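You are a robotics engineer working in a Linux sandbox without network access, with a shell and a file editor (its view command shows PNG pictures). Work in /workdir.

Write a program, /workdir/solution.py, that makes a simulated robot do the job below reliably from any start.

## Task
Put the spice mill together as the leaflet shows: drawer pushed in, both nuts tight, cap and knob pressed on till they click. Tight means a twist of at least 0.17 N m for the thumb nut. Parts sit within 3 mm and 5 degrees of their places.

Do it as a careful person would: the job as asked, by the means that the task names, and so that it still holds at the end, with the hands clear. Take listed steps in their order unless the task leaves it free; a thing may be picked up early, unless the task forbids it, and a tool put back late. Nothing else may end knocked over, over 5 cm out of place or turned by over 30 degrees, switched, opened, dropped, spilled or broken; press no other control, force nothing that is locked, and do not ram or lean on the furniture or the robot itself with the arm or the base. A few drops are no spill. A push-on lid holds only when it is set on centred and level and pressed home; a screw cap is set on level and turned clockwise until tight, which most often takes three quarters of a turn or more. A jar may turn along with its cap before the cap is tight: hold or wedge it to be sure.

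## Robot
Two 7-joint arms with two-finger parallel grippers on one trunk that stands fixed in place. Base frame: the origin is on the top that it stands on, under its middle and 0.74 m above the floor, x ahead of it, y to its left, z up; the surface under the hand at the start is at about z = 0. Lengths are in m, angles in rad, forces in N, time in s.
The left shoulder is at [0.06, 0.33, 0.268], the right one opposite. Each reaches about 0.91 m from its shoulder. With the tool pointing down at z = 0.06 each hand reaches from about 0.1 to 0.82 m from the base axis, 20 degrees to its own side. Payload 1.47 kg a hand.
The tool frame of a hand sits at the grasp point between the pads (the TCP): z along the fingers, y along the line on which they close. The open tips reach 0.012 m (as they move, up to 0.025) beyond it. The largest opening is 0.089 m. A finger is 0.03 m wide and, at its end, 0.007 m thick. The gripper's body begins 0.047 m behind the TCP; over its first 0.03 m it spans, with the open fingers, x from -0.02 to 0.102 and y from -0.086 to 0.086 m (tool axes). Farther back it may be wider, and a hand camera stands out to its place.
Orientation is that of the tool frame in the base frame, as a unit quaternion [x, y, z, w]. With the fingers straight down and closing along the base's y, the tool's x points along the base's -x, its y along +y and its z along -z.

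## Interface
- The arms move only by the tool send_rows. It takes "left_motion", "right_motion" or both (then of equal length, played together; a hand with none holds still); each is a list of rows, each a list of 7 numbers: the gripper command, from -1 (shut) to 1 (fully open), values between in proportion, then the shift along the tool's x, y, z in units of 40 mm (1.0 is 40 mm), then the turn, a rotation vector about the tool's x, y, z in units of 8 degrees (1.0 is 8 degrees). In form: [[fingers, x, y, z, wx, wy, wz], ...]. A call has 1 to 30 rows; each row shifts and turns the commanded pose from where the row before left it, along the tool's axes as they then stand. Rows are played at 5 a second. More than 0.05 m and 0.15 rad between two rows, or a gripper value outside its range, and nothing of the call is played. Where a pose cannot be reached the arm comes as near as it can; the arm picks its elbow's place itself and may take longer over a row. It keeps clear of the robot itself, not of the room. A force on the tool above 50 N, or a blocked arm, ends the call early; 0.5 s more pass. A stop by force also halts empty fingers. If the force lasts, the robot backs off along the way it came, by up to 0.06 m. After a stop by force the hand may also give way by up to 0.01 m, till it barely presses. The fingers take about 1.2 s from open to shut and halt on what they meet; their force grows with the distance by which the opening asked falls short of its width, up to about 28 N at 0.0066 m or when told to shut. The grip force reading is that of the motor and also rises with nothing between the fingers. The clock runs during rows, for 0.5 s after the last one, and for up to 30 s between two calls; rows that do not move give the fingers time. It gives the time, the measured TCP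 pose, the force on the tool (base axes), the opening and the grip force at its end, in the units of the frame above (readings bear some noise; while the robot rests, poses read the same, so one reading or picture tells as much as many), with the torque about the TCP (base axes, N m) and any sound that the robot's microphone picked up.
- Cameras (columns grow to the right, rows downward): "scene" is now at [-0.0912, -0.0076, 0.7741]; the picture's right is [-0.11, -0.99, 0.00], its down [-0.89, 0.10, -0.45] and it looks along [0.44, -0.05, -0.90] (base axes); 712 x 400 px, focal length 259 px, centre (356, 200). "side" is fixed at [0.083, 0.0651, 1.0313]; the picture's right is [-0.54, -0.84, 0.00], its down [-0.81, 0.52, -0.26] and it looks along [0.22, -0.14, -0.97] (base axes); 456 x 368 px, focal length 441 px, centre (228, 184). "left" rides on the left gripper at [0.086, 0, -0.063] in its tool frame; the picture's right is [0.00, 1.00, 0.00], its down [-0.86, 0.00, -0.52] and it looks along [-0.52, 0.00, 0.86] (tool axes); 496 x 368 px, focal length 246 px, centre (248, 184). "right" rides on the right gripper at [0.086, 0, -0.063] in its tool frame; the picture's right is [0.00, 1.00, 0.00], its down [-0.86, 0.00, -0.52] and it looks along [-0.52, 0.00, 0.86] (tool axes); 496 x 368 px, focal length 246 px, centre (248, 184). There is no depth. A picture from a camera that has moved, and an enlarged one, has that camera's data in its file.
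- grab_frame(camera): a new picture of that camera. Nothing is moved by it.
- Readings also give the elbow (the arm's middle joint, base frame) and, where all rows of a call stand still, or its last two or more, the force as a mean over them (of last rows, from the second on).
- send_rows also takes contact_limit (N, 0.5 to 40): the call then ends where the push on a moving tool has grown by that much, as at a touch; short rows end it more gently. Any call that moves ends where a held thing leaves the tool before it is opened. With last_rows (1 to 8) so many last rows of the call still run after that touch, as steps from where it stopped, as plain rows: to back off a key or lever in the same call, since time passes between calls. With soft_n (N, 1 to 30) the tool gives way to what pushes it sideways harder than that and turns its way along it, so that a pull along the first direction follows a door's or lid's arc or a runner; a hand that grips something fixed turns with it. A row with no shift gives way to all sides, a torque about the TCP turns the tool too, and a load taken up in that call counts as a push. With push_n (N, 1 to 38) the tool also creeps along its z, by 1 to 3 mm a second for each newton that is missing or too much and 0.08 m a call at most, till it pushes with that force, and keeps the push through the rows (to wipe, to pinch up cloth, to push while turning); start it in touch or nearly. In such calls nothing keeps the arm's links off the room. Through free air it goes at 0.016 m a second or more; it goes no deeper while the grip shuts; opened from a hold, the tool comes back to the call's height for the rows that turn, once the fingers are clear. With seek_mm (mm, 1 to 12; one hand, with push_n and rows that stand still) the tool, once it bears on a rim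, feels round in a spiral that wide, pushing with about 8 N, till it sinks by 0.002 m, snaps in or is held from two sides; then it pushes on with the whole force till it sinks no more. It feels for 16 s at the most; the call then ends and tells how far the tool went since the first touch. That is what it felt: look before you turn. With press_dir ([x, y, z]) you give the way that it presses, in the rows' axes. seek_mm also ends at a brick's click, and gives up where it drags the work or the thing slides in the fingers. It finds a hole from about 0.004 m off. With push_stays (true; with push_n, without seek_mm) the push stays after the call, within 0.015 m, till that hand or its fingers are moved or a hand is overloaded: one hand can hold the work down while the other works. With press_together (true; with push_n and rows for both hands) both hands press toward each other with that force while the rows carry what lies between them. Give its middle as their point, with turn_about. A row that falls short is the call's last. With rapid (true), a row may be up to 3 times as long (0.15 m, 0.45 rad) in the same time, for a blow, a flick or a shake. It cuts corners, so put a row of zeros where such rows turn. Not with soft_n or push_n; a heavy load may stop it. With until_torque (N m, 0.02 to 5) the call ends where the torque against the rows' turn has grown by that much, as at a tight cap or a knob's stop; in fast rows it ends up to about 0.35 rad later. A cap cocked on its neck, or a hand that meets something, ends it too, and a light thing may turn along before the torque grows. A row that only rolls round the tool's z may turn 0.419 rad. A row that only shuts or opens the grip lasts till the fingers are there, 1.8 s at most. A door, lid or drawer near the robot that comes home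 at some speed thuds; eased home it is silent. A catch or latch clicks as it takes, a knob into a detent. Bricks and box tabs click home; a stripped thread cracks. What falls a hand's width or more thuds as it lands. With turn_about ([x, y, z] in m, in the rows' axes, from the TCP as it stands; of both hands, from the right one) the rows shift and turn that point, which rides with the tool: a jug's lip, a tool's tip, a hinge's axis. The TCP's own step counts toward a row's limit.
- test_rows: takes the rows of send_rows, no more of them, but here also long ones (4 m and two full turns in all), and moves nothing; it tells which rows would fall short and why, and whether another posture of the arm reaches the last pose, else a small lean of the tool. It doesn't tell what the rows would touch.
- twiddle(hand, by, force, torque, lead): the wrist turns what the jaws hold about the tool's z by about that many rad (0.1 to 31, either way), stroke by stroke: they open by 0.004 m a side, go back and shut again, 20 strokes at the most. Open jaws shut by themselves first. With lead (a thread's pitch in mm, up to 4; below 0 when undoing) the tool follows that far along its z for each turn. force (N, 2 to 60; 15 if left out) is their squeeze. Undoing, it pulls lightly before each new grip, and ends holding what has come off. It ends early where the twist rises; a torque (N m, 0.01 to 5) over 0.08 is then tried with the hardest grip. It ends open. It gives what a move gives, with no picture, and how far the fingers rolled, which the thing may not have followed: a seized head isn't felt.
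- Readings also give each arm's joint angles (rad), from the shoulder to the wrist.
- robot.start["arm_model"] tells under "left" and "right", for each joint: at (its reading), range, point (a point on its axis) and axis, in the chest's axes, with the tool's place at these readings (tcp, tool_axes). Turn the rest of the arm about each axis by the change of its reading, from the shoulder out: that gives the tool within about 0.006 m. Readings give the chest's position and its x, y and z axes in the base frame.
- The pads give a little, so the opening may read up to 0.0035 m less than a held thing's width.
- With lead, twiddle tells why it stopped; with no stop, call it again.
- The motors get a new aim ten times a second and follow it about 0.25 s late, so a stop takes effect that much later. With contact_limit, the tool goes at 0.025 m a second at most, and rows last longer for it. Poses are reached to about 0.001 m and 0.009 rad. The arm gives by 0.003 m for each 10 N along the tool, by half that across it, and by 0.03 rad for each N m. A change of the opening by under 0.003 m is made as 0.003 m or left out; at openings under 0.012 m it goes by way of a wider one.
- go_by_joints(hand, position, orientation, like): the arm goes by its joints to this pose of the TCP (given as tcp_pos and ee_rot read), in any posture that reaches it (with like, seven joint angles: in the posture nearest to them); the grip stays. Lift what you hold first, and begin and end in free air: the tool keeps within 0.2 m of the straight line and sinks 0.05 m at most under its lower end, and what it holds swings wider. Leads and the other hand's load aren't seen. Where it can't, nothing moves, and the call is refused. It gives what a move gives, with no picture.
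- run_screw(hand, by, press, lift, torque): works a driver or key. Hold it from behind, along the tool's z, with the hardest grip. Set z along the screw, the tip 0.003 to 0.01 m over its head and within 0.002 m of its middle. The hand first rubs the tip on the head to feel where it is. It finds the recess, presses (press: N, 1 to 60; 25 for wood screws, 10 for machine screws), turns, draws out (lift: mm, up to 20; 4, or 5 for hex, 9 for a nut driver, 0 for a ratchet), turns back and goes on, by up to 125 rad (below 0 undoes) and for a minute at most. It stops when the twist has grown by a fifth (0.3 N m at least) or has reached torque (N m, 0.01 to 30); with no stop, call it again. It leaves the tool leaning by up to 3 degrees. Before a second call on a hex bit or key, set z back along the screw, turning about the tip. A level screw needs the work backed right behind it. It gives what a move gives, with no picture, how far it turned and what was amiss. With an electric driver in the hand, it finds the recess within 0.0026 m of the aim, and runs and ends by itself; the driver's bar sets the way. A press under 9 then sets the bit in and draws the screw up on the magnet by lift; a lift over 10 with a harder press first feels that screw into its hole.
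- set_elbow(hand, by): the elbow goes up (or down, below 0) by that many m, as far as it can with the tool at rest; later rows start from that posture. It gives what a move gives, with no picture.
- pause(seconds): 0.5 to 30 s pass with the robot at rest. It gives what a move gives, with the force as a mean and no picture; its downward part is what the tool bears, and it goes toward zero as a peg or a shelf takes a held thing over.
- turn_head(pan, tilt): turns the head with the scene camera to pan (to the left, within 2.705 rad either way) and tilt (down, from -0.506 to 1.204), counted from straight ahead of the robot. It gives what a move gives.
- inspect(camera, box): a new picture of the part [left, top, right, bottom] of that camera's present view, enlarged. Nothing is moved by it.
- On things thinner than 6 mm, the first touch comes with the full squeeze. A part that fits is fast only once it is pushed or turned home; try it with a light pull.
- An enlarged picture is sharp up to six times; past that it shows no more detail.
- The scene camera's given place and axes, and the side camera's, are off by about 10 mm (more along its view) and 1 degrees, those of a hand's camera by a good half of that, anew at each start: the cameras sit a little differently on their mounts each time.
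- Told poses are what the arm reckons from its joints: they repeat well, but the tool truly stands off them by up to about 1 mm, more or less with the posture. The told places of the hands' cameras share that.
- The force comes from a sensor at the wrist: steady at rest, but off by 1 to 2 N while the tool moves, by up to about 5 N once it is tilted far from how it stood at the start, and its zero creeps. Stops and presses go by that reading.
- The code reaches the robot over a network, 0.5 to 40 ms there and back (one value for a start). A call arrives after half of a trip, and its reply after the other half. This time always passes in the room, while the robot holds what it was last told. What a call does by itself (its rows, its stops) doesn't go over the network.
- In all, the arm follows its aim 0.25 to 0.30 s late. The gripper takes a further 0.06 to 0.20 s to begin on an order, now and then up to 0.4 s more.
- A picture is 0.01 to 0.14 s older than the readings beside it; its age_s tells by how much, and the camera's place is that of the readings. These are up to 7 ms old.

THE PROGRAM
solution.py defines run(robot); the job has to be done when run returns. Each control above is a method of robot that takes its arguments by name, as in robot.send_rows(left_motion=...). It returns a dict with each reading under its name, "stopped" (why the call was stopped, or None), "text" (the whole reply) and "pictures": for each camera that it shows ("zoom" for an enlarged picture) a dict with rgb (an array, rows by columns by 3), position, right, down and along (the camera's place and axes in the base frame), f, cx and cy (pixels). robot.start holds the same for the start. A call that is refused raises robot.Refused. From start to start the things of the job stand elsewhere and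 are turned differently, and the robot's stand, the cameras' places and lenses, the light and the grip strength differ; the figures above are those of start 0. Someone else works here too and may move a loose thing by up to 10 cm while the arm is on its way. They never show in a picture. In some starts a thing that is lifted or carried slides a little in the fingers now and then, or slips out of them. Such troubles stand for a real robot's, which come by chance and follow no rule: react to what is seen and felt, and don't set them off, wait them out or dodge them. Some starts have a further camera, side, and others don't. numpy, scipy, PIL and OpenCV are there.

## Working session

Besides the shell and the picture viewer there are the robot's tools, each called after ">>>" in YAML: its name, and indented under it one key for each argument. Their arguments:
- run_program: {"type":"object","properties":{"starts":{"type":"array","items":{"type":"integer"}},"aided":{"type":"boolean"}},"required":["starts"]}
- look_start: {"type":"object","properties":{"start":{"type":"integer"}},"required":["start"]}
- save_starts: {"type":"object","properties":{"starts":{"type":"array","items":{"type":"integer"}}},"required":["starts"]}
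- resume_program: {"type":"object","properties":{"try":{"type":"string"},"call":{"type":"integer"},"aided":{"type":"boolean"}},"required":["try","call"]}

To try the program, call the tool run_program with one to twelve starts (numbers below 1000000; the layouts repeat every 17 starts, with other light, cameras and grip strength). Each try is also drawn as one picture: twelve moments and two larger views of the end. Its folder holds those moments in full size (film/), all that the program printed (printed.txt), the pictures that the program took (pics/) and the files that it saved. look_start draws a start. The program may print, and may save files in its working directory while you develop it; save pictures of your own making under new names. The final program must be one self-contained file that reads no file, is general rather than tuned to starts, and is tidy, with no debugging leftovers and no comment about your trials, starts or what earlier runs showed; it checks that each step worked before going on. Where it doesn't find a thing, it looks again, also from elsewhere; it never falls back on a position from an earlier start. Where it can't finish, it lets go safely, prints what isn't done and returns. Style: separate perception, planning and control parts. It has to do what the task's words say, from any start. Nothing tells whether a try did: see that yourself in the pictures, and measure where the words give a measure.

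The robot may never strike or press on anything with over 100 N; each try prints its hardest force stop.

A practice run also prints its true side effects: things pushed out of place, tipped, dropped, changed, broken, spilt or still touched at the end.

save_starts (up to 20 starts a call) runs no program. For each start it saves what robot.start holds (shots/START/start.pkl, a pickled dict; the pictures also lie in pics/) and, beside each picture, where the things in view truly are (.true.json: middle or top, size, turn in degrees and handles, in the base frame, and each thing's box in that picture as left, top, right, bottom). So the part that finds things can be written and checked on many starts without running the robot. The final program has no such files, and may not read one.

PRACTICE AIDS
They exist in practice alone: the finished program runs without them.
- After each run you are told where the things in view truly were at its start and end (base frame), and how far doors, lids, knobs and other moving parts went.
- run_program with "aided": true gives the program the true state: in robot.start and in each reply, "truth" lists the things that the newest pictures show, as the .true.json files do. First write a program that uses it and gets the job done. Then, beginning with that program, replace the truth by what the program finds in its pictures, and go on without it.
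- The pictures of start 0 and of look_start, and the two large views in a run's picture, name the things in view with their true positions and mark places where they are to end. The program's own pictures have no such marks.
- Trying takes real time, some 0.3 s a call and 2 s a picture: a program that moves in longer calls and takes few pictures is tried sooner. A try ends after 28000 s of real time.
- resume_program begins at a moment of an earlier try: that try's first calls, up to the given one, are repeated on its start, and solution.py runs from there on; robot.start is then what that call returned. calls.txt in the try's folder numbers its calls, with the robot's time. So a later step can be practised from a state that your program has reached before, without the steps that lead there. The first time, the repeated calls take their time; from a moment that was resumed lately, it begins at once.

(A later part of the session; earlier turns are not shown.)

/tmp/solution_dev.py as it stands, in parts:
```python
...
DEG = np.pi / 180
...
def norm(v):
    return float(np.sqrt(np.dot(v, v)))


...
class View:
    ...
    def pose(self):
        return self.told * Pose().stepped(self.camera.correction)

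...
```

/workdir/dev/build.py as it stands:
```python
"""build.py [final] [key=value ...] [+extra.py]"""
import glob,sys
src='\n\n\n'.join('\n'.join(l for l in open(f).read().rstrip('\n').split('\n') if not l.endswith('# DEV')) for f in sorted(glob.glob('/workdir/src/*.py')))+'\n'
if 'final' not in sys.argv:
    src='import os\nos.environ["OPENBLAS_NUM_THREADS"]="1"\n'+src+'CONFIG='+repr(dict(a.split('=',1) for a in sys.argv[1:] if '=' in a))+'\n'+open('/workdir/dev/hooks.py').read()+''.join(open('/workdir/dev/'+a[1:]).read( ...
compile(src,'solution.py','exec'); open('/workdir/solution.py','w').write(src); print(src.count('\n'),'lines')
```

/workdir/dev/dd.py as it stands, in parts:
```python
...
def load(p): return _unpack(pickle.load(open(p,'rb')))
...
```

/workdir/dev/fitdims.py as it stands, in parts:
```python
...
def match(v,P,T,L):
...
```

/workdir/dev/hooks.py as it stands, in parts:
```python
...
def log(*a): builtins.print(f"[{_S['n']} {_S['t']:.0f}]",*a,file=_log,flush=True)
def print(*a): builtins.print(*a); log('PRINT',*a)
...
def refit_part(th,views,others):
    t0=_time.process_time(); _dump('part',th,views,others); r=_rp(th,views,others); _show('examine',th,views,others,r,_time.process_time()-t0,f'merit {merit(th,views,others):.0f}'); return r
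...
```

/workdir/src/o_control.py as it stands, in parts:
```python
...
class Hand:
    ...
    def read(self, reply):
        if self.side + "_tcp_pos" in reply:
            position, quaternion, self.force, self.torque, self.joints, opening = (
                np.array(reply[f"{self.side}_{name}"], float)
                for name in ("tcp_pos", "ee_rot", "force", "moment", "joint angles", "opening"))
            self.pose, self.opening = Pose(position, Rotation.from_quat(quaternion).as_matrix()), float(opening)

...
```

```bash
cd /workdir && cat > dev/parts.py <<'E'
exec(open('/workdir/dev/dd.py').read())
import re
for run in sys.argv[1:]:
  for d in sorted(glob.glob(f'/workdir/runs/{run}')):
    for l in open(d+'/log.txt'):
        m=re.match(r'\[(\d+) \d+\]\s+examine (.*?) (-?\d\.\d\d) at \[(.*?)\] E\[(.*?)\]( tilt \S+)?',l)
        if not m: continue
        e=np.array(m[5].split(),float); true=np.array(m[4].split(),float)-e
        if float(m[3])>.62 and norm(e)<1.6: continue
        th,views,others=load(d+f'/d{int(m[1]):04d}_part.pkl'); e0=th.middle*1000-true
        t0=time.time(); r=refit_part(th,views,others); e1=th.middle*1000-true
        print(f'{d[-7:]} {m[1]} {m[2][-6:]} prior {norm(e0):.1f} old {m[3]} {norm(e):.1f} new {r:.2f} {norm(e1):.1f}',e1,f'tilt {th.pose.tilt/DEG:.1f}',m[6] or '',f'{time.time()-t0:.1f}s',flush=True)
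E
(python3 dev/parts.py 039_start1 039_start4 039_start5 039_start8 039_start15 > dev/a.txt 2>&1 & python3 dev/parts.py 039_start9 039_start10 039_start11 039_start13 '033_*' > dev/b.txt 2>&1; wait); cat dev/a.txt dev/b.txt | cut -c1-140
```

```text
_start1 429 mb nut prior 0.7 old 0.52 0.8 new 0.52 0.8 [-0.8  0.1 -0.1] tilt 0.0  2.1s
_start1 539 mb nut prior 0.7 old 0.61 1.1 new 0.61 1.1 [-0.8 -0.7 -0.1] tilt 0.0  0.8s
_start1 702 crank prior 2.7 old 0.65 1.7 new 0.65 1.7 [-1.1  1.3 -0.3] tilt 12.7  tilt 12.7/14 1.0s
_start1 784 cap prior 1.9 old 0.71 1.8 new 0.71 1.9 [-1.6  0.9 -0.1] tilt 0.0  0.7s
_start4 98 drawer prior 1.6 old 0.60 1.0 new 0.60 1.5 [-0.6  0.  -1.4] tilt 9.5  tilt 6.3/9 0.7s
_start4 495 pindle prior 2.6 old 0.50 2.1 new 0.50 2.0 [-1.6  1.   0.9] tilt 101.1  tilt 101.1/102 1.8s
_start4 751 mb nut prior 2.0 old 0.59 0.0 new 0.59 0.0 [-0. -0.  0.] tilt 0.0  0.5s
_start4 846  wheel prior 0.3 old 0.80 2.3 new 0.80 2.3 [1.2 0.5 1.9] tilt 0.8  tilt 0.8/0 0.5s
_start4 952 cap prior 0.9 old 0.21 3.9 new 0.92 1.6 [ 1.3  0.9 -0.1] tilt 90.9  tilt 90.9/90 0.5s
_start4 1000 cap prior 5.2 old 0.47 2.4 new 0.47 2.4 [-0.4  0.1  2.4] tilt 117.1  tilt 117.1/90 0.5s
_start4 1102 cap prior 1.4 old 0.44 2.2 new 0.92 1.5 [ 1.2  0.8 -0.1] tilt 91.0  tilt 91.0/90 0.5s
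_start5 96 drawer prior 4.1 old 0.47 1.8 new 0.48 1.8 [ 1.2  1.3 -0.4] tilt 5.1  tilt 5.1/9 0.7s
_start8 94 drawer prior 5.4 old 0.37 4.7 new 0.37 4.7 [-4.1 -1.7  1.5] tilt 3.8  tilt 3.8/0 0.7s
_start8 138 drawer prior 16.3 old 0.44 6.0 new 0.44 6.0 [-5.9  0.8 -0.1] tilt 0.0  0.7s
_start8 152 mb nut prior 0.5 old 0.65 1.6 new 0.65 1.6 [-1.6 -0.3 -0.1] tilt 0.0  0.6s
_start8 768 mb nut prior 0.5 old 0.60 0.6 new 0.60 0.6 [-0.5 -0.3  0. ] tilt 0.0  0.5s
_start8 869  wheel prior 3.4 old 0.67 1.8 new 0.67 1.8 [-0.9 -1.5 -0.1] tilt 0.0  0.4s
_start8 985 crank prior 4.3 old 0.61 2.2 new 0.61 2.2 [-1.1 -1.9 -0.3] tilt 0.0  0.9s
_start8 1029 cap prior 1.7 old 0.62 1.7 new 0.62 1.7 [-1.3 -1.1 -0.1] tilt 0.0  0.5s
start15 126 drawer prior 29.5 old 0.80 1.6 new 0.80 1.6 [ 1.6 -0.4  0. ] tilt 0.0  0.7s
start15 137 mb nut prior 0.8 old 0.58 0.8 new 0.58 0.9 [ 0.4 -0.7 -0.1] tilt 0.0  0.6s
start15 285 r ring prior 371.2 old 0.24 388.3 new 0.24 388.3 [-167.3  350.4    5.2] tilt 61.6  tilt 61.6/26 0.8s
start15 328 r ring prior 339.6 old 0.18 354.0 new 0.18 354.0 [-26.3 353.    2.5] tilt 63.0  tilt 63.0/26 0.6s
start15 387 r ring prior 1.5 old 0.76 1.9 new 0.76 1.9 [ 1.5 -0.1  1.1] tilt 26.1  tilt 26.1/26 0.6s
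start15 585 mb nut prior 0.6 old 0.58 1.4 new 0.58 1.5 [ 1.4 -0.3  0. ] tilt 0.0  0.6s
_start9 132 drawer prior 1.1 old 0.58 1.6 new 0.58 1.6 [ 0.   1.6 -0.1] tilt 0.0  1.8s
_start9 237 pindle prior 0.6 old 0.60 1.2 new 0.61 1.3 [-0.9  0.5 -0.7] tilt 100.6  tilt 100.6/101 2.1s
_start9 291 pindle prior 1.2 old 0.62 1.1 new 0.63 1.2 [-0.9  0.5 -0.6] tilt 100.4  tilt 100.4/101 1.4s
_start9 496 hopper prior 0.6 old 0.57 1.2 new 0.57 1.1 [-0.5 -1.  -0.3] tilt 0.0  1.3s
_start9 551 mb nut prior 1.1 old 0.56 0.9 new 0.56 0.9 [ 0.3  0.8 -0.1] tilt 0.0  0.9s
_start9 623 mb nut prior 3.1 old 0.73 2.4 new 0.73 2.5 [0.7 0.8 2.2] tilt 1.5  tilt 1.5/0 0.6s
_start9 679 mb nut prior 1.1 old 0.70 2.2 new 0.70 2.2 [0.5 0.7 2. ] tilt 2.0  tilt 2.0/0 0.6s
start11 564 mb nut prior 14.3 old 0.74 1.6 new 0.74 1.7 [ 1.2 -0.2  1.1] tilt 71.5  tilt 71.5/70 0.7s
start11 756 crank prior 2.0 old 0.55 2.1 new 0.55 2.0 [ 2.  -0.4 -0.3] tilt 0.0  0.1s
start12 56 drawer prior 1.8 old 0.60 1.5 new 0.60 1.4 [-1.4  0.3  0.3] tilt 12.0  tilt 12.0/9 1.0s
start12 81 drawer prior 1.4 old 0.54 0.7 new 0.54 0.7 [-0.3  0.6 -0.2] tilt 10.3  tilt 10.3/9 0.8s
start12 683 drawer prior 1.4 old 0.76 1.8 new 0.76 1.8 [1.4 0.9 0.6] tilt 9.2  tilt 9.2/9 0.1s
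start12 1248 drawer prior 6.9 old 0.49 2.8 new 0.49 2.8 [1.5 1.4 1.9] tilt 0.0  tilt 0.0/9 0.7s
start12 1264 drawer prior 4.1 old 0.48 2.7 new 0.48 2.7 [1.5 1.2 1.9] tilt 0.0  tilt 0.0/10 0.7s
start14 467 pindle prior 77.9 old 0.25 26.1 new 0.25 26.1 [22.8 -1.  12.7] tilt 114.5  tilt 114.5/98 1.4s
start16 113 drawer prior 204.0 old 0.33 65.4 new 0.33 65.4 [  0.1 -56.6  32.6] tilt 90.4  tilt 90.5/0 3.8s
_start2 56 drawer prior 1.5 old 0.59 1.5 new 0.59 1.6 [-1.2  0.5 -0.9] tilt 9.4  tilt 9.4/9 0.6s
_start2 88 mb nut prior 0.5 old 0.56 1.0 new 0.56 1.0 [ 0.9  0.4 -0.1] tilt 0.0  0.6s
_start2 114 mb nut prior 0.9 old 0.62 0.7 new 0.62 0.7 [ 0.1 -0.1  0.7] tilt 0.0  tilt 0.0/7 0.5s
_start3 70 drawer prior 0.2 old 0.74 1.8 new 0.73 1.8 [-1.4 -0.4 -1.1] tilt 11.4  tilt 11.4/11 0.1s
_start3 279 hopper prior 0.7 old 0.67 1.6 new 0.67 1.7 [-1.6 -0.1 -0.3] tilt 0.0  0.1s
_start3 587 knob prior 0.7 old 0.77 2.0 new 0.77 2.0 [-0.9 -1.1  1.4] tilt 79.2  tilt 79.2/80 1.2s
_start3 604 knob prior 2.1 old 0.78 2.0 new 0.78 2.0 [-1.  -1.1  1.3] tilt 79.7  tilt 79.7/80 0.8s
_start3 620 knob prior 2.2 old 0.73 2.0 new 0.73 2.0 [-1.1 -1.1  1.3] tilt 79.4  tilt 79.4/80 0.9s
_start3 668 knob prior 1.8 old 0.80 1.9 new 0.80 1.9 [-0.9 -1.   1.3] tilt 79.3  tilt 79.3/80 0.8s
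_start3 684 knob prior 2.1 old 0.74 2.1 new 0.74 2.0 [-1.1 -0.9  1.5] tilt 79.0  tilt 79.0/80 0.9s
_start7 452 mb nut prior 1.5 old 0.81 1.8 new 0.81 1.8 [-0.7 -1.3 -1. ] tilt 180.0  tilt 180.0/180 0.5s
_start7 726 cap prior 0.8 old 0.62 1.0 new 0.62 1.0 [-0.4 -0.9 -0.1] tilt 0.0  0.7s
```

```bash
cd /workdir && ls && wc -l src/*.py && python3 dev/build.py tries=4 drift=.9 && wc -l solution.py && ls runs | tail -20
```

```text
dev
pics
runs
shots
solution.py
src
start0
    13 src/0_head.py
   264 src/a_geometry.py
   273 src/b_models.py
   178 src/c_views.py
   276 src/d_finding.py
   169 src/e_survey.py
    87 src/k_kinematics.py
    83 src/l_room.py
    70 src/m_grasps.py
   443 src/n_planner.py
   191 src/o_control.py
   146 src/p_mover.py
   197 src/q_lookout.py
   340 src/r_job.py
  2730 total
2883 lines
2883 solution.py
033_start3
033_start6
033_start7
034_start6
035_start14
036_start0
037_start0
038_start0
039_start1
039_start10
039_start11
039_start13
039_start15
039_start4
039_start5
039_start8
039_start9
040_start1
041_start1
042_start1
```

```bash
cd /workdir && cat src/0_head.py src/a_geometry.py src/b_models.py
```

```text
"""Put the spice mill together as its leaflet shows."""
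import contextlib
import copy
import functools
import itertools
from collections import Counter

import cv2
import numpy as np
from scipy.linalg import block_diag
from scipy.ndimage import gaussian_filter
from scipy.spatial import cKDTree
from scipy.spatial.transform import Rotation
# ======================================================================================
# Geometry: rotations, poses and meshes
# ======================================================================================
MM = 0.001
DEG = np.pi / 180
EX, EY, EZ = np.eye(3)
CUBE = np.array(list(itertools.product((-1, 1), repeat=3)))


def norm(v):
    return float(np.sqrt(np.dot(v, v)))


def unit(v):
    return np.asarray(v, float) / max(norm(v), 1e-12)


def units(vectors):
    return vectors / np.maximum(np.linalg.norm(vectors, axis=-1, keepdims=True), 1e-12)


def dots(a, b):
    return np.einsum("...i,...i->...", a, b)


def cross(a, b):
    return a[..., [1, 2, 0]] * b[..., [2, 0, 1]] - a[..., [2, 0, 1]] * b[..., [1, 2, 0]]


def wrap(angle, period=2 * np.pi):
    return (angle + period / 2) % period - period / 2


def heading(angle):
    return np.array([np.cos(angle), np.sin(angle), 0.0])


def azimuth(v):
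    return float(np.arctan2(v[1], v[0]))


def turn(vector):
    """Rotation matrix of a rotation vector."""
    return cv2.Rodrigues(np.asarray(vector, float))[0]


def turn_vector(matrix):
    return Rotation.from_matrix(matrix).as_rotvec()


def orthonormal(matrix):
    u, _, v = np.linalg.svd(matrix)
    return u @ v


def turn_between(a, b):
    """The least rotation that takes the direction a to the direction b."""
    a, b = unit(a), unit(b)
    axis = np.cross(a, b)
    if norm(axis) < 1e-9:
        return np.eye(3) if a @ b > 0 else turn(np.pi * unit(np.cross(a, [0.3, 0.8, 0.5])))
    return turn(unit(axis) * np.arctan2(norm(axis), a @ b))


class Pose:
    """A frame: its origin p and its axes, the columns of R."""

    def __init__(self, p=(0, 0, 0), R=None):
        self.p = np.array(p, float)
        self.R = np.eye(3) if R is None else np.array(R, float)

    def __mul__(self, other):
        return Pose(self.p + self.R @ other.p, self.R @ other.R)

    def __call__(self, points):
        return np.asarray(points, float) @ self.R.T + self.p

    def inverse(self):
        return Pose(-self.p @ self.R, self.R.T)

    def local(self, points):
        return (np.asarray(points, float) - self.p) @ self.R

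    def shifted(self, by):
        return Pose(self.p + by, self.R)

    def raised(self, by):
        return Pose(self.p + by * EZ, self.R)

    def turned(self, vector, about=None):
        """Turned by a rotation vector in base axes, about its origin or a given point."""
        R = turn(vector)
        about = self.p if about is None else np.asarray(about, float)
        return Pose(about + R @ (self.p - about), R @ self.R)

    def stepped(self, step):
        return Pose(self.p + step[:3], turn(step[3:6]) @ self.R)

    def step_to(self, other):
        return np.r_[other.p - self.p, turn_vector(other.R @ self.R.T)]

    def toward(self, other, share):
        return self.stepped(self.step_to(other) * share)

    @property
    def yaw(self):
        return azimuth(self.R[:, 0])

    @property
    def tilt(self):
        return float(np.arccos(np.clip(self.R[2, 2], -1, 1)))


def level(p, yaw=0.0):
    return Pose(p, turn(yaw * EZ))


def lathe(profile, material, at=(0, 0, 0), axis=EZ, sides=32):
    """A solid of revolution; the (r, z) profile, in mm, runs counter-clockwise."""
    angles = np.arange(sides) * 2 * np.pi / sides
    points, rings, faces, materials = [], [], [], []
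    for r, z in profile:
        count = sides if r > 0 else 1
        rings.append(len(points) + np.arange(sides) % count)
        points += [(r * np.cos(a), r * np.sin(a), z) for a in angles[:count]]
    for k in range(len(profile)):
        low, high = rings[k], rings[(k + 1) % len(profile)]
        for i in range(sides):
            j = (i + 1) % sides
            for face in ((low[i], low[j], high[j]), (low[i], high[j], high[i])):
                if len(set(face)) == 3:
                    faces.append(face)
                    materials.append(material)
    return (np.array(points) @ turn_between(EZ, axis).T + at) * MM, faces, materials


def prism(outline, low, high, material):
    """An upright prism over a convex counter-clockwise outline, in mm."""
    n = len(outline)
    points = [(x, y, z) for z in (low, high) for x, y in outline]
    faces = [(0, i + 1, i) for i in range(1, n - 1)] + [(n, n + i, n + i + 1) for i in range(1, n - 1)]
    for i in range(n):
        j = (i + 1) % n
        faces += [(i, j, n + j), (i, n + j, n + i)]
    return np.array(points, float) * MM, faces, [material] * len(faces)


def rounded(xs, ys, radius):
    """The outline of a rectangle with round corners."""
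    (x0, x1), (y0, y1) = (np.sort(ends) + [radius, -radius] for ends in (xs, ys))
    return [corner + radius * heading((k + step / 3) * np.pi / 2)[:2]
            for k, corner in enumerate([(x1, y1), (x0, y1), (x0, y0), (x1, y0)]) for step in range(4)]


def squared(solid, radius, half_x, half_y):
    """A lathed solid with its circles of the given radius drawn out to rectangles, in mm."""
    points, faces, materials = solid
    ring = np.isclose(np.hypot(points[:, 0], points[:, 1]), radius * MM)
    points[ring, :2] *= np.array([half_x, half_y]) * MM / np.abs(points[ring, :2]).max(1, keepdims=True)
    return points, faces, materials


def block(xs, ys, zs, material):
    (x0, x1), (y0, y1) = sorted(xs), sorted(ys)
    return prism([(x0, y0), (x1, y0), (x1, y1), (x0, y1)], *zs, material)


def cylinder(radius, low, high, material, at=(0, 0, 0), bore=0.0, axis=EZ, sides=32):
    return lathe([(bore, low), (radius, low), (radius, high), (bore, high)], material, at, axis, sides)


class Mesh:
    """Solids joined to one body, with the edges and the surface points that pictures show of it."""

    def __init__(self, *solids):
        starts = np.cumsum([0] + [len(s[0]) for s in solids])
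        self.points = np.vstack([s[0] for s in solids])
        self.faces = np.vstack([np.array(s[1]) + k for s, k in zip(solids, starts)])
        self.materials = np.concatenate([s[2] for s in solids])
        corners = self.points[self.faces]
        normals = cross(corners[:, 1] - corners[:, 0], corners[:, 2] - corners[:, 0])
        self.areas = np.linalg.norm(normals, axis=1) / 2
        self.normals = normals / np.maximum(2 * self.areas, 1e-15)[:, None]
        self.offsets = dots(self.normals, corners[:, 0])
        ends = np.sort(np.stack([self.faces, np.roll(self.faces, -1, 1)], -1).reshape(-1, 2), 1)
        order = np.lexsort(ends.T)
        self.edges, self.beside = ends[order[::2]], order.reshape(-1, 2) // 3
        self.creases = dots(*self.normals[self.beside.T]) < np.cos(33 * DEG)
        self.middle = (self.points.min(0) + self.points.max(0)) / 2
        self.corners = self.middle + CUBE * (self.points.max(0) - self.middle)
        self.radius = float(np.linalg.norm(self.points - self.middle, axis=1).max())
        self.samples = int(np.clip(40 * len(solids), 220, 1400))

    def cloud(self):
        """Points on the creases and the surface, close enough together to stand for the body."""
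        spacing = max(4 * MM, self.radius / 20)
        creases = [np.linspace(a, b, int(norm(b - a) / spacing) + 2) for a, b in self.points[self.edges[self.creases]]]
        points = np.vstack([self.points, *creases, self.surface(int(self.areas.sum() / spacing ** 2) + 1)[0]])
        return points[np.sort(np.unique(np.rint(points / spacing * 3), axis=0, return_index=True)[1])]

    def facing(self, eye):
        return self.normals @ eye > self.offsets

    def cast(self, eye, rays):
        """How far each unit ray from the eye runs till it meets this body, and the material there."""
        lengths, materials = np.full(len(rays), np.inf), np.full(len(rays), -1)
        ahead = self.middle - eye
        near = np.flatnonzero(ahead @ ahead - np.maximum(rays @ ahead, 0) ** 2 < self.radius ** 2
                              if norm(ahead) > self.radius else np.ones(len(rays)))
        front = np.flatnonzero(self.facing(eye)) if len(near) else []
        if len(front) == 0:
            return lengths, materials
        a, b, c = (self.points[self.faces[front]] - eye).transpose(1, 0, 2)
        walls = [cross(*pair).T.astype(np.float32) for pair in ((a, b), (b, c), (c, a))]
        for start in range(0, len(near), 1000):
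            some = near[start:start + 1000]
            chosen = rays[some].astype(np.float32)
            ray, face = np.nonzero((chosen @ walls[0] <= 0) & (chosen @ walls[1] <= 0) & (chosen @ walls[2] <= 0))
            normals = self.normals[front[face]]
            run = dots(normals, a[face]) / np.minimum(dots(normals, rays[some[ray]]), -1e-9)
            order = np.argsort(-run)
            lengths[some[ray[order]]] = run[order]
            materials[some[ray[order]]] = self.materials[front[face[order]]]
        return lengths, materials

    def shows(self, eye, points):
        """Which of the points this body leaves in sight of the eye."""
        lengths = np.linalg.norm(points - eye, axis=1)
        return self.cast(eye, (points - eye) / lengths[:, None])[0] > lengths - 0.4 * MM

    def outline(self, eye, count):
        """Points spread over the edges seen from the eye, their tangents and the length each stands for."""
        front = self.facing(eye)[self.beside]
        rim = front[:, 0] != front[:, 1]
        chosen = np.flatnonzero(rim | (self.creases & front[:, 0]))
        a, b = self.points[self.edges[chosen].T]
        ray = (a + b) / 2 - eye
        seen = np.linalg.norm(cross(b - a, ray), axis=1) / np.linalg.norm(ray, axis=1)
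        total = np.cumsum(seen)
        marks = (np.arange(count) + 0.5) * total[-1] / count
        k = np.searchsorted(total, marks)
        share = 1 - (total[k] - marks) / seen[k]
        points = a[k] + (b - a)[k] * share[:, None]
        shown = self.shows(eye, points)
        self.last = (chosen[k][shown], share[shown])  # DEV
        weights = np.where(rim[chosen[k]], 1.0, 0.5) * total[-1] / count
        return points[shown], (b - a)[k][shown], weights[shown]

    def surface(self, count, areas=None):
        """Points spread evenly over the surface, and the faces that they lie on."""
        total = np.cumsum(self.areas if areas is None else areas)
        face = np.searchsorted(total, (np.arange(count) + 0.5) * total[-1] / count)
        s, t = (np.arange(count)[:, None] * [0.7548777, 0.5698403] % 1).T
        s, t = np.where(s + t > 1, 1 - s, s), np.where(s + t > 1, 1 - t, t)
        a, b, c = self.points[self.faces[face]].transpose(1, 0, 2)
        return a + (b - a) * s[:, None] + (c - a) * t[:, None], face

    def patches(self, eye, count):
        """Points spread over the surface seen from the eye, their materials and the area each stands for."""
        areas = self.areas * np.maximum(self.normals @ unit(eye - self.middle), 0)
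        points, faces = self.surface(count, areas)
        shown = self.shows(eye, points)
        return points[shown], self.materials[faces[shown]], np.full(shown.sum(), areas.sum() / count)
# ======================================================================================
# Shapes of the things on the table, in mm. Each stands on z = 0 as it does in the mill.
# ======================================================================================
GREEN, BRASS, RED, BEECH, STEEL, WALNUT, PINE, BOARD, PAPER, ROBOT, TABLE = range(11)
BOARD_TOP, CASE_TOP = 12 * MM, 78 * MM


def case_mesh():
    stud = [(0, 77.9), (2.9, 77.9), (2.9, 90.2), (2.1, 91), (0, 91)]
    return Mesh(block((-80, 80), (-50, 50), (0, 3), GREEN),
                block((-89.6, 89.6), (-59.8, 59.8), (3, 8.9), GREEN),
                block((-82.4, -41.4), (-54.8, 54.8), (10, 68.5), WALNUT),
                block((41.4, 82.4), (-54.8, 54.8), (10, 68.5), WALNUT),
                block((-41.4, 41.4), (-54.8, -46), (48.5, 68.5), WALNUT),
                block((-41.4, 41.4), (46, 54.8), (10, 68.5), WALNUT),
                block((-30, 30), (-55.3, -54.8), (53.8, 64), BRASS),
                squared(cylinder(99, 68.5, 77.9, GREEN, bore=21.35), 99, 87.9, 58.9),
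                lathe([(3.9, 51), (13.45, 51), (13.45, 58.2), (4.7, 58.2), (3.9, 57.2)], BRASS),
                *(lathe(stud, STEEL, (x, 0, 0), sides=12) for x in (-74, 74)))


def drawer_mesh():
    side = [(34.8, 0), (40, 0), (40, 88), (36, 96), (34.8, 96)]
    knob = [(0, 0), (3.3, 0), (3.3, 11), (7.1, 11.5), (10.1, 14.5), (10.1, 18.7), (7.1, 22), (0, 22.7)]
    return Mesh(block((-46.5, 46.5), (-7.6, 0), (0, 42), WALNUT),
                prism(side, 0, 33.6, PINE), prism([(-x, y) for x, y in side[::-1]], 0, 33.6, PINE),
                block((-34.8, 34.8), (90.8, 96), (0, 33.6), PINE),
                block((-34.8, 34.8), (0, 90.8), (0, 4.4), PINE),
                lathe(knob, BRASS, (0, -7.6, 21), -EY, sides=20))


def spindle_mesh():
    body = [(0, 0), (2.5, 0), (3.7, 2), (3.7, 7.4), (17, 7.4), (8.9, 25), (5, 25), (5, 87), (0, 87)]
    return Mesh(lathe(body, STEEL, sides=24), block((-3.5, 3.5), (-3.5, 3.5), (87, 99), STEEL),
                lathe([(0, 99), (3, 99), (3, 108), (2.2, 109), (0, 109)], STEEL, sides=12))


def ring_mesh():
    return Mesh(lathe([(17.5, 0), (20.35, 0), (20.35, 15.8), (27.5, 15.8), (27.5, 24.8), (14.6, 24.8),
                       (12.7, 17)], STEEL))


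def hopper_mesh():
    halves = [solid for s in (-1, 1) for solid in (
        block((s * 31, s * 68), (-10.9, 10.9), (0, 5.25), GREEN),
        cylinder(12.6, 0, 5.3, GREEN, (s * 74, 0, 0), bore=3.4, sides=20),
        block((-4.2, 4.2), (s * 10, s * 33), (34, 38.5), GREEN))]
    foot = [(29, 0), (33.8, 0), (33.8, 15.4), (23, 17), (15.9, 17), (15.9, 11), (29, 11)]
    return Mesh(lathe(foot, GREEN), lathe([(15.9, 17), (21, 17), (38.2, 39.8), (34.7, 39.8)], BRASS),
                cylinder(11.3, 34, 51.5, GREEN, bore=5.3, sides=24), *halves)


def nut_mesh():
    return Mesh(lathe([(0, 12), (3.6, 12), (3.6, 0), (7.85, 0), (7.85, 10.2), (11.7, 10.2), (11.7, 21),
                       (10.5, 22), (0, 22)], BRASS, sides=24))


def wheel_mesh():
    return Mesh(cylinder(16.4, 0, 8, BRASS, bore=6))


def crank_mesh():
    return Mesh(squared(cylinder(11, 0, 11.8, GREEN, bore=1), 1, 3.6, 3.6),
                prism([(7, -6.8), (79, -4.9), (79, 4.9), (7, 6.8)], 0, 5.2, GREEN),
                cylinder(8.9, 0, 5.8, GREEN, (82, 0, 0), sides=24),
                lathe([(0, 5.8), (4, 5.8), (4, 24.5), (3.2, 25.5), (0, 25.5)], STEEL, (82, 0, 0), sides=16))


def cap_mesh():
    return Mesh(lathe([(0, 11), (3.3, 11), (3.6, 0), (10, 0), (10, 16), (0, 16)], RED))


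def knob_mesh():
    return Mesh(lathe([(0, 18), (4.2, 18), (4.2, 0), (9.9, 0), (9.9, 19.8), (14.85, 25.2), (14.85, 34.3),
                       (13.3, 37.9), (7, 40), (0, 40)], BEECH))


def board_mesh():
    return Mesh(prism(rounded((-329.3, 329.3), (-139.6, 139.6), 11.5), 1.8, 11.9, BOARD))


def rest_mesh():
    """The wooden rest that is fixed to the board."""
    return Mesh(cylinder(20, 0, 9.7, BEECH, bore=4.4))


def leaflet_mesh():
    """The sheet on its stand, from the middle of its lower edge."""
    points, faces, materials = prism([(0, 2.8), (5.3, 0), (193, 0), (139.4, 265)], -210, 210, PAPER)
    return Mesh((points[:, [2, 0, 1]], faces, materials))


# The robot's own parts.
WIDEST = 0.0887


def tip_reach(opening):
    """How far the finger tips stand beyond the TCP: they swing on links."""
    link, pivot = 55 * MM, 9 * MM
    return np.sqrt(link ** 2 - (opening / 2 - pivot) ** 2) - 30 * MM


def finger_boxes(opening):
    """Pads, plates and backs of the fingers in the tool's frame, as ranges of x, y and z."""
    y, tip = opening / 2 / MM, tip_reach(opening) / MM
    return [box for s in (-1, 1) for box in (
        ((-14.7, 14.7), (s * y, s * (y + 2)), (tip - 38.4, tip - 1.2)),
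        ((-15.6, 15.6), (s * (y + 2), s * (y + 7)), (tip - 40.4, tip - 0.1)),
        ((-7.5, 7.5), (s * (y + 7), s * (y + 13.9)), (tip - 40.4, tip - 10)))]


def finger_mesh(opening):
    plates = [prism(rounded(xs, zs, 2.9), -max(ys), -min(ys), ROBOT) for xs, ys, zs in finger_boxes(opening)]
    mesh = Mesh(*((points @ turn(np.pi / 2 * EX).T, *rest) for points, *rest in plates))
    mesh.creases[:] = False
    return mesh


def mast_mesh():
    return Mesh(cylinder(49, 0, 46, ROBOT, sides=12), block((-90, 58), (-32, 32), (46, 108), ROBOT),
                cylinder(19, 0, 420, ROBOT, (-3, 0, 105), axis=(-0.16, 0, 1), sides=8))


def pedestal_mesh():
    return Mesh(cylinder(64, 0, 10, ROBOT, sides=16), cylinder(47, 10, 200, ROBOT, sides=12))


class Kind:
    """A kind of thing. Its lump is the ball (middle and radius in mm) that shows best from afar.

    A kind with a floor stands level at that height; the others may lie in any way.
    """

    def __init__(self, name, mesh, lump, radius, is_round=False, floor=None):
        self.name, self.mesh, self.is_round, self.floor, self.tips = name, mesh, is_round, floor, floor is None
        self.lump, self.radius = np.array(lump) * MM, radius * MM


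CUTTING_BOARD = Kind("board", board_mesh(), (0, 0, 12), 140, floor=0)
REST = Kind("rest", rest_mesh(), (0, 0, 8), 20, is_round=True, floor=BOARD_TOP)
LEAFLET = Kind("leaflet", leaflet_mesh(), (0, 70, 132), 140, floor=0)
CASE = Kind("case", case_mesh(), (0, 0, 70), 60, floor=BOARD_TOP)
DRAWER = Kind("drawer", drawer_mesh(), (0, 44, 20), 42)
SPINDLE = Kind("spindle", spindle_mesh(), (0, 0, 15), 14, is_round=True)
RING = Kind("burr ring", ring_mesh(), (0, 0, 16), 24, is_round=True)
HOPPER = Kind("hopper", hopper_mesh(), (0, 0, 28), 34)
NUT = Kind("thumb nut", nut_mesh(), (0, 0, 14), 11, is_round=True)
WHEEL = Kind("setting wheel", wheel_mesh(), (0, 0, 4), 15, is_round=True)
CRANK = Kind("crank", crank_mesh(), (0, 0, 6), 11)
CAP = Kind("cap", cap_mesh(), (0, 0, 8), 10, is_round=True)
KNOB = Kind("knob", knob_mesh(), (0, 0, 28), 14, is_round=True)


class Thing:
    """A mesh at a pose."""

    def __init__(self, mesh, pose, kind=None):
        self.mesh, self.pose, self.kind = mesh, pose, kind

    @classmethod
    def of(cls, kind, pose):
        return cls(kind.mesh, pose, kind)

    @property
    def middle(self):
        return self.pose(self.mesh.middle)

    @property
    def corners(self):
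        return self.pose(self.mesh.corners)

    @property
    def cloud(self):
        return self.pose(self.mesh.cloud)


def met_behind(eye, points, things):
    """For the rays from the eye to the points: how far behind them a thing is met, and its material."""
    rays = units(points - eye)
    lengths, materials = np.full(len(rays), np.inf), np.full(len(rays), -1)
    for thing in things:
        met, material = thing.mesh.cast(thing.pose.local(eye), rays @ thing.pose.R)
        materials[met < lengths] = material[met < lengths]
        lengths = np.minimum(lengths, met)
    return lengths - np.linalg.norm(points - eye, axis=1), materials


def ground(points, things, inset=0.0):
    """The height of what bears loose things under each point; what is within the inset of an edge is not borne."""
    height = np.zeros(np.shape(points)[:-1])
    for thing in things:
        if thing.kind in (CUTTING_BOARD, REST, CASE):
            x, y = np.moveaxis((points[..., :2] - thing.pose.p[:2]) @ thing.pose.R[:2, :2], -1, 0)
            half_x, half_y, top = thing.mesh.corners.max(0) - [inset, inset, 0]
            over = np.hypot(x, y) < half_x if thing.kind.is_round else (abs(x) < half_x) & (abs(y) < half_y)
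            height = np.maximum(height, over * (thing.kind.floor + min(top, CASE_TOP)))
    return height


class Seat:
    """The place of a part in the case's frame, and the way by which it comes in from free air; in mm.

    A part that has to be pushed, turned or pressed home is first set on short of its place.
    """

    def __init__(self, kind, place, way, short=(0, 0, 0), yaws=(0.0,)):
        self.kind, self.place, self.way, self.short = kind, *(np.array(v) * MM for v in (place, way, short))
        self.yaws = np.arange(24) * 15 * DEG if kind.is_round else yaws


# In the leaflet's order.
SEATS = [Seat(DRAWER, (0, -54.7, 9.5), (0, -108, 1.5), (0, -45, 1.5)),
         Seat(SPINDLE, (0, 0, 51), (0, 0, 35)),
         Seat(RING, (0, 0, 62), (0, 0, 106)),
         Seat(HOPPER, (0, 0, 78), (0, 0, 90), yaws=(0.0, np.pi)),
         Seat(NUT, (-74, 0, 83.7), (0, 0, 16), (0, 0, 6.6)),
         Seat(NUT, (74, 0, 83.7), (0, 0, 16), (0, 0, 6.6)),
         Seat(WHEEL, (0, 0, 129.5), (0, 0, 38)),
         Seat(CRANK, (0, 0, 137.5), (0, 0, 30)),
         Seat(CAP, (0, 0, 149.5), (0, 0, 18), (0, 0, 2.3)),
         Seat(KNOB, (82, 0, 143.3), (0, 0, 28), (0, 0, 3.5))]
CRANK_PIN, SPINDLE_SQUARE = np.array([82, 0, 5.8]) * MM, np.array([0, 0, 93]) * MM
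DRAWER_KNOB, DRAWER_KNOB_WIDTH, SILL = np.array([0, -24.3, 21]) * MM, 20 * MM, np.array([0, -59.8, 9]) * MM


class Scene:
    """Where everything is believed to be."""

    def __init__(self):
        self.fixed = [Thing(mast_mesh(), Pose())] + [Thing(pedestal_mesh(), Pose((0.06, y, 0))) for y in (0.33, -0.33)]
        self.mill, self.loose = [], []

    @property
    def case(self):
        return self.mill[0]

    @property
    def things(self):
        return self.fixed + self.mill + self.loose

    def without(self, *things):
        return [thing for thing in self.things if thing not in things]

    def first(self, kind):
        return next(thing for thing in self.things if thing.kind is kind)

    def missing(self):
        """The kinds of the parts that are not accounted for."""
        return list((Counter(seat.kind for seat in SEATS) - Counter(thing.kind for thing in self.things)).elements())

    def on_spindle(self, pose):
        """The pose, shifted sideways to the head of the spindle."""
        return pose.shifted((self.first(SPINDLE).pose(SPINDLE_SQUARE) - pose.p) * [1, 1, 0])

    def place_of(self, seat):
        """Where a part belongs, as the part that takes it stands now."""
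        if seat.kind is KNOB:
            return self.first(CRANK).pose * Pose(CRANK_PIN)
        pose = self.case.pose * Pose(seat.place)
        return self.on_spindle(pose) if seat.kind in (WHEEL, CRANK, CAP) else pose

    def whole_mill(self, but=None):
        """The case with the parts on it, as one thing."""
        solids = [(self.case.pose.local(t.pose(t.mesh.points)), t.mesh.faces, t.mesh.materials)
                  for t in self.mill if t is not but or t is self.case]
        kind = Kind("mill", Mesh(*solids), CASE.lump / MM, CASE.radius / MM, floor=CASE.floor)
        kind.mesh.samples = 300 + sum(thing.mesh.samples for thing in self.mill[:5])
        return Thing.of(kind, self.case.pose)

    def move_mill(self, pose):
        motion = level(pose.p, pose.yaw) * level(self.case.pose.p, self.case.pose.yaw).inverse()
        for thing in self.mill:
            thing.pose = motion * thing.pose
```

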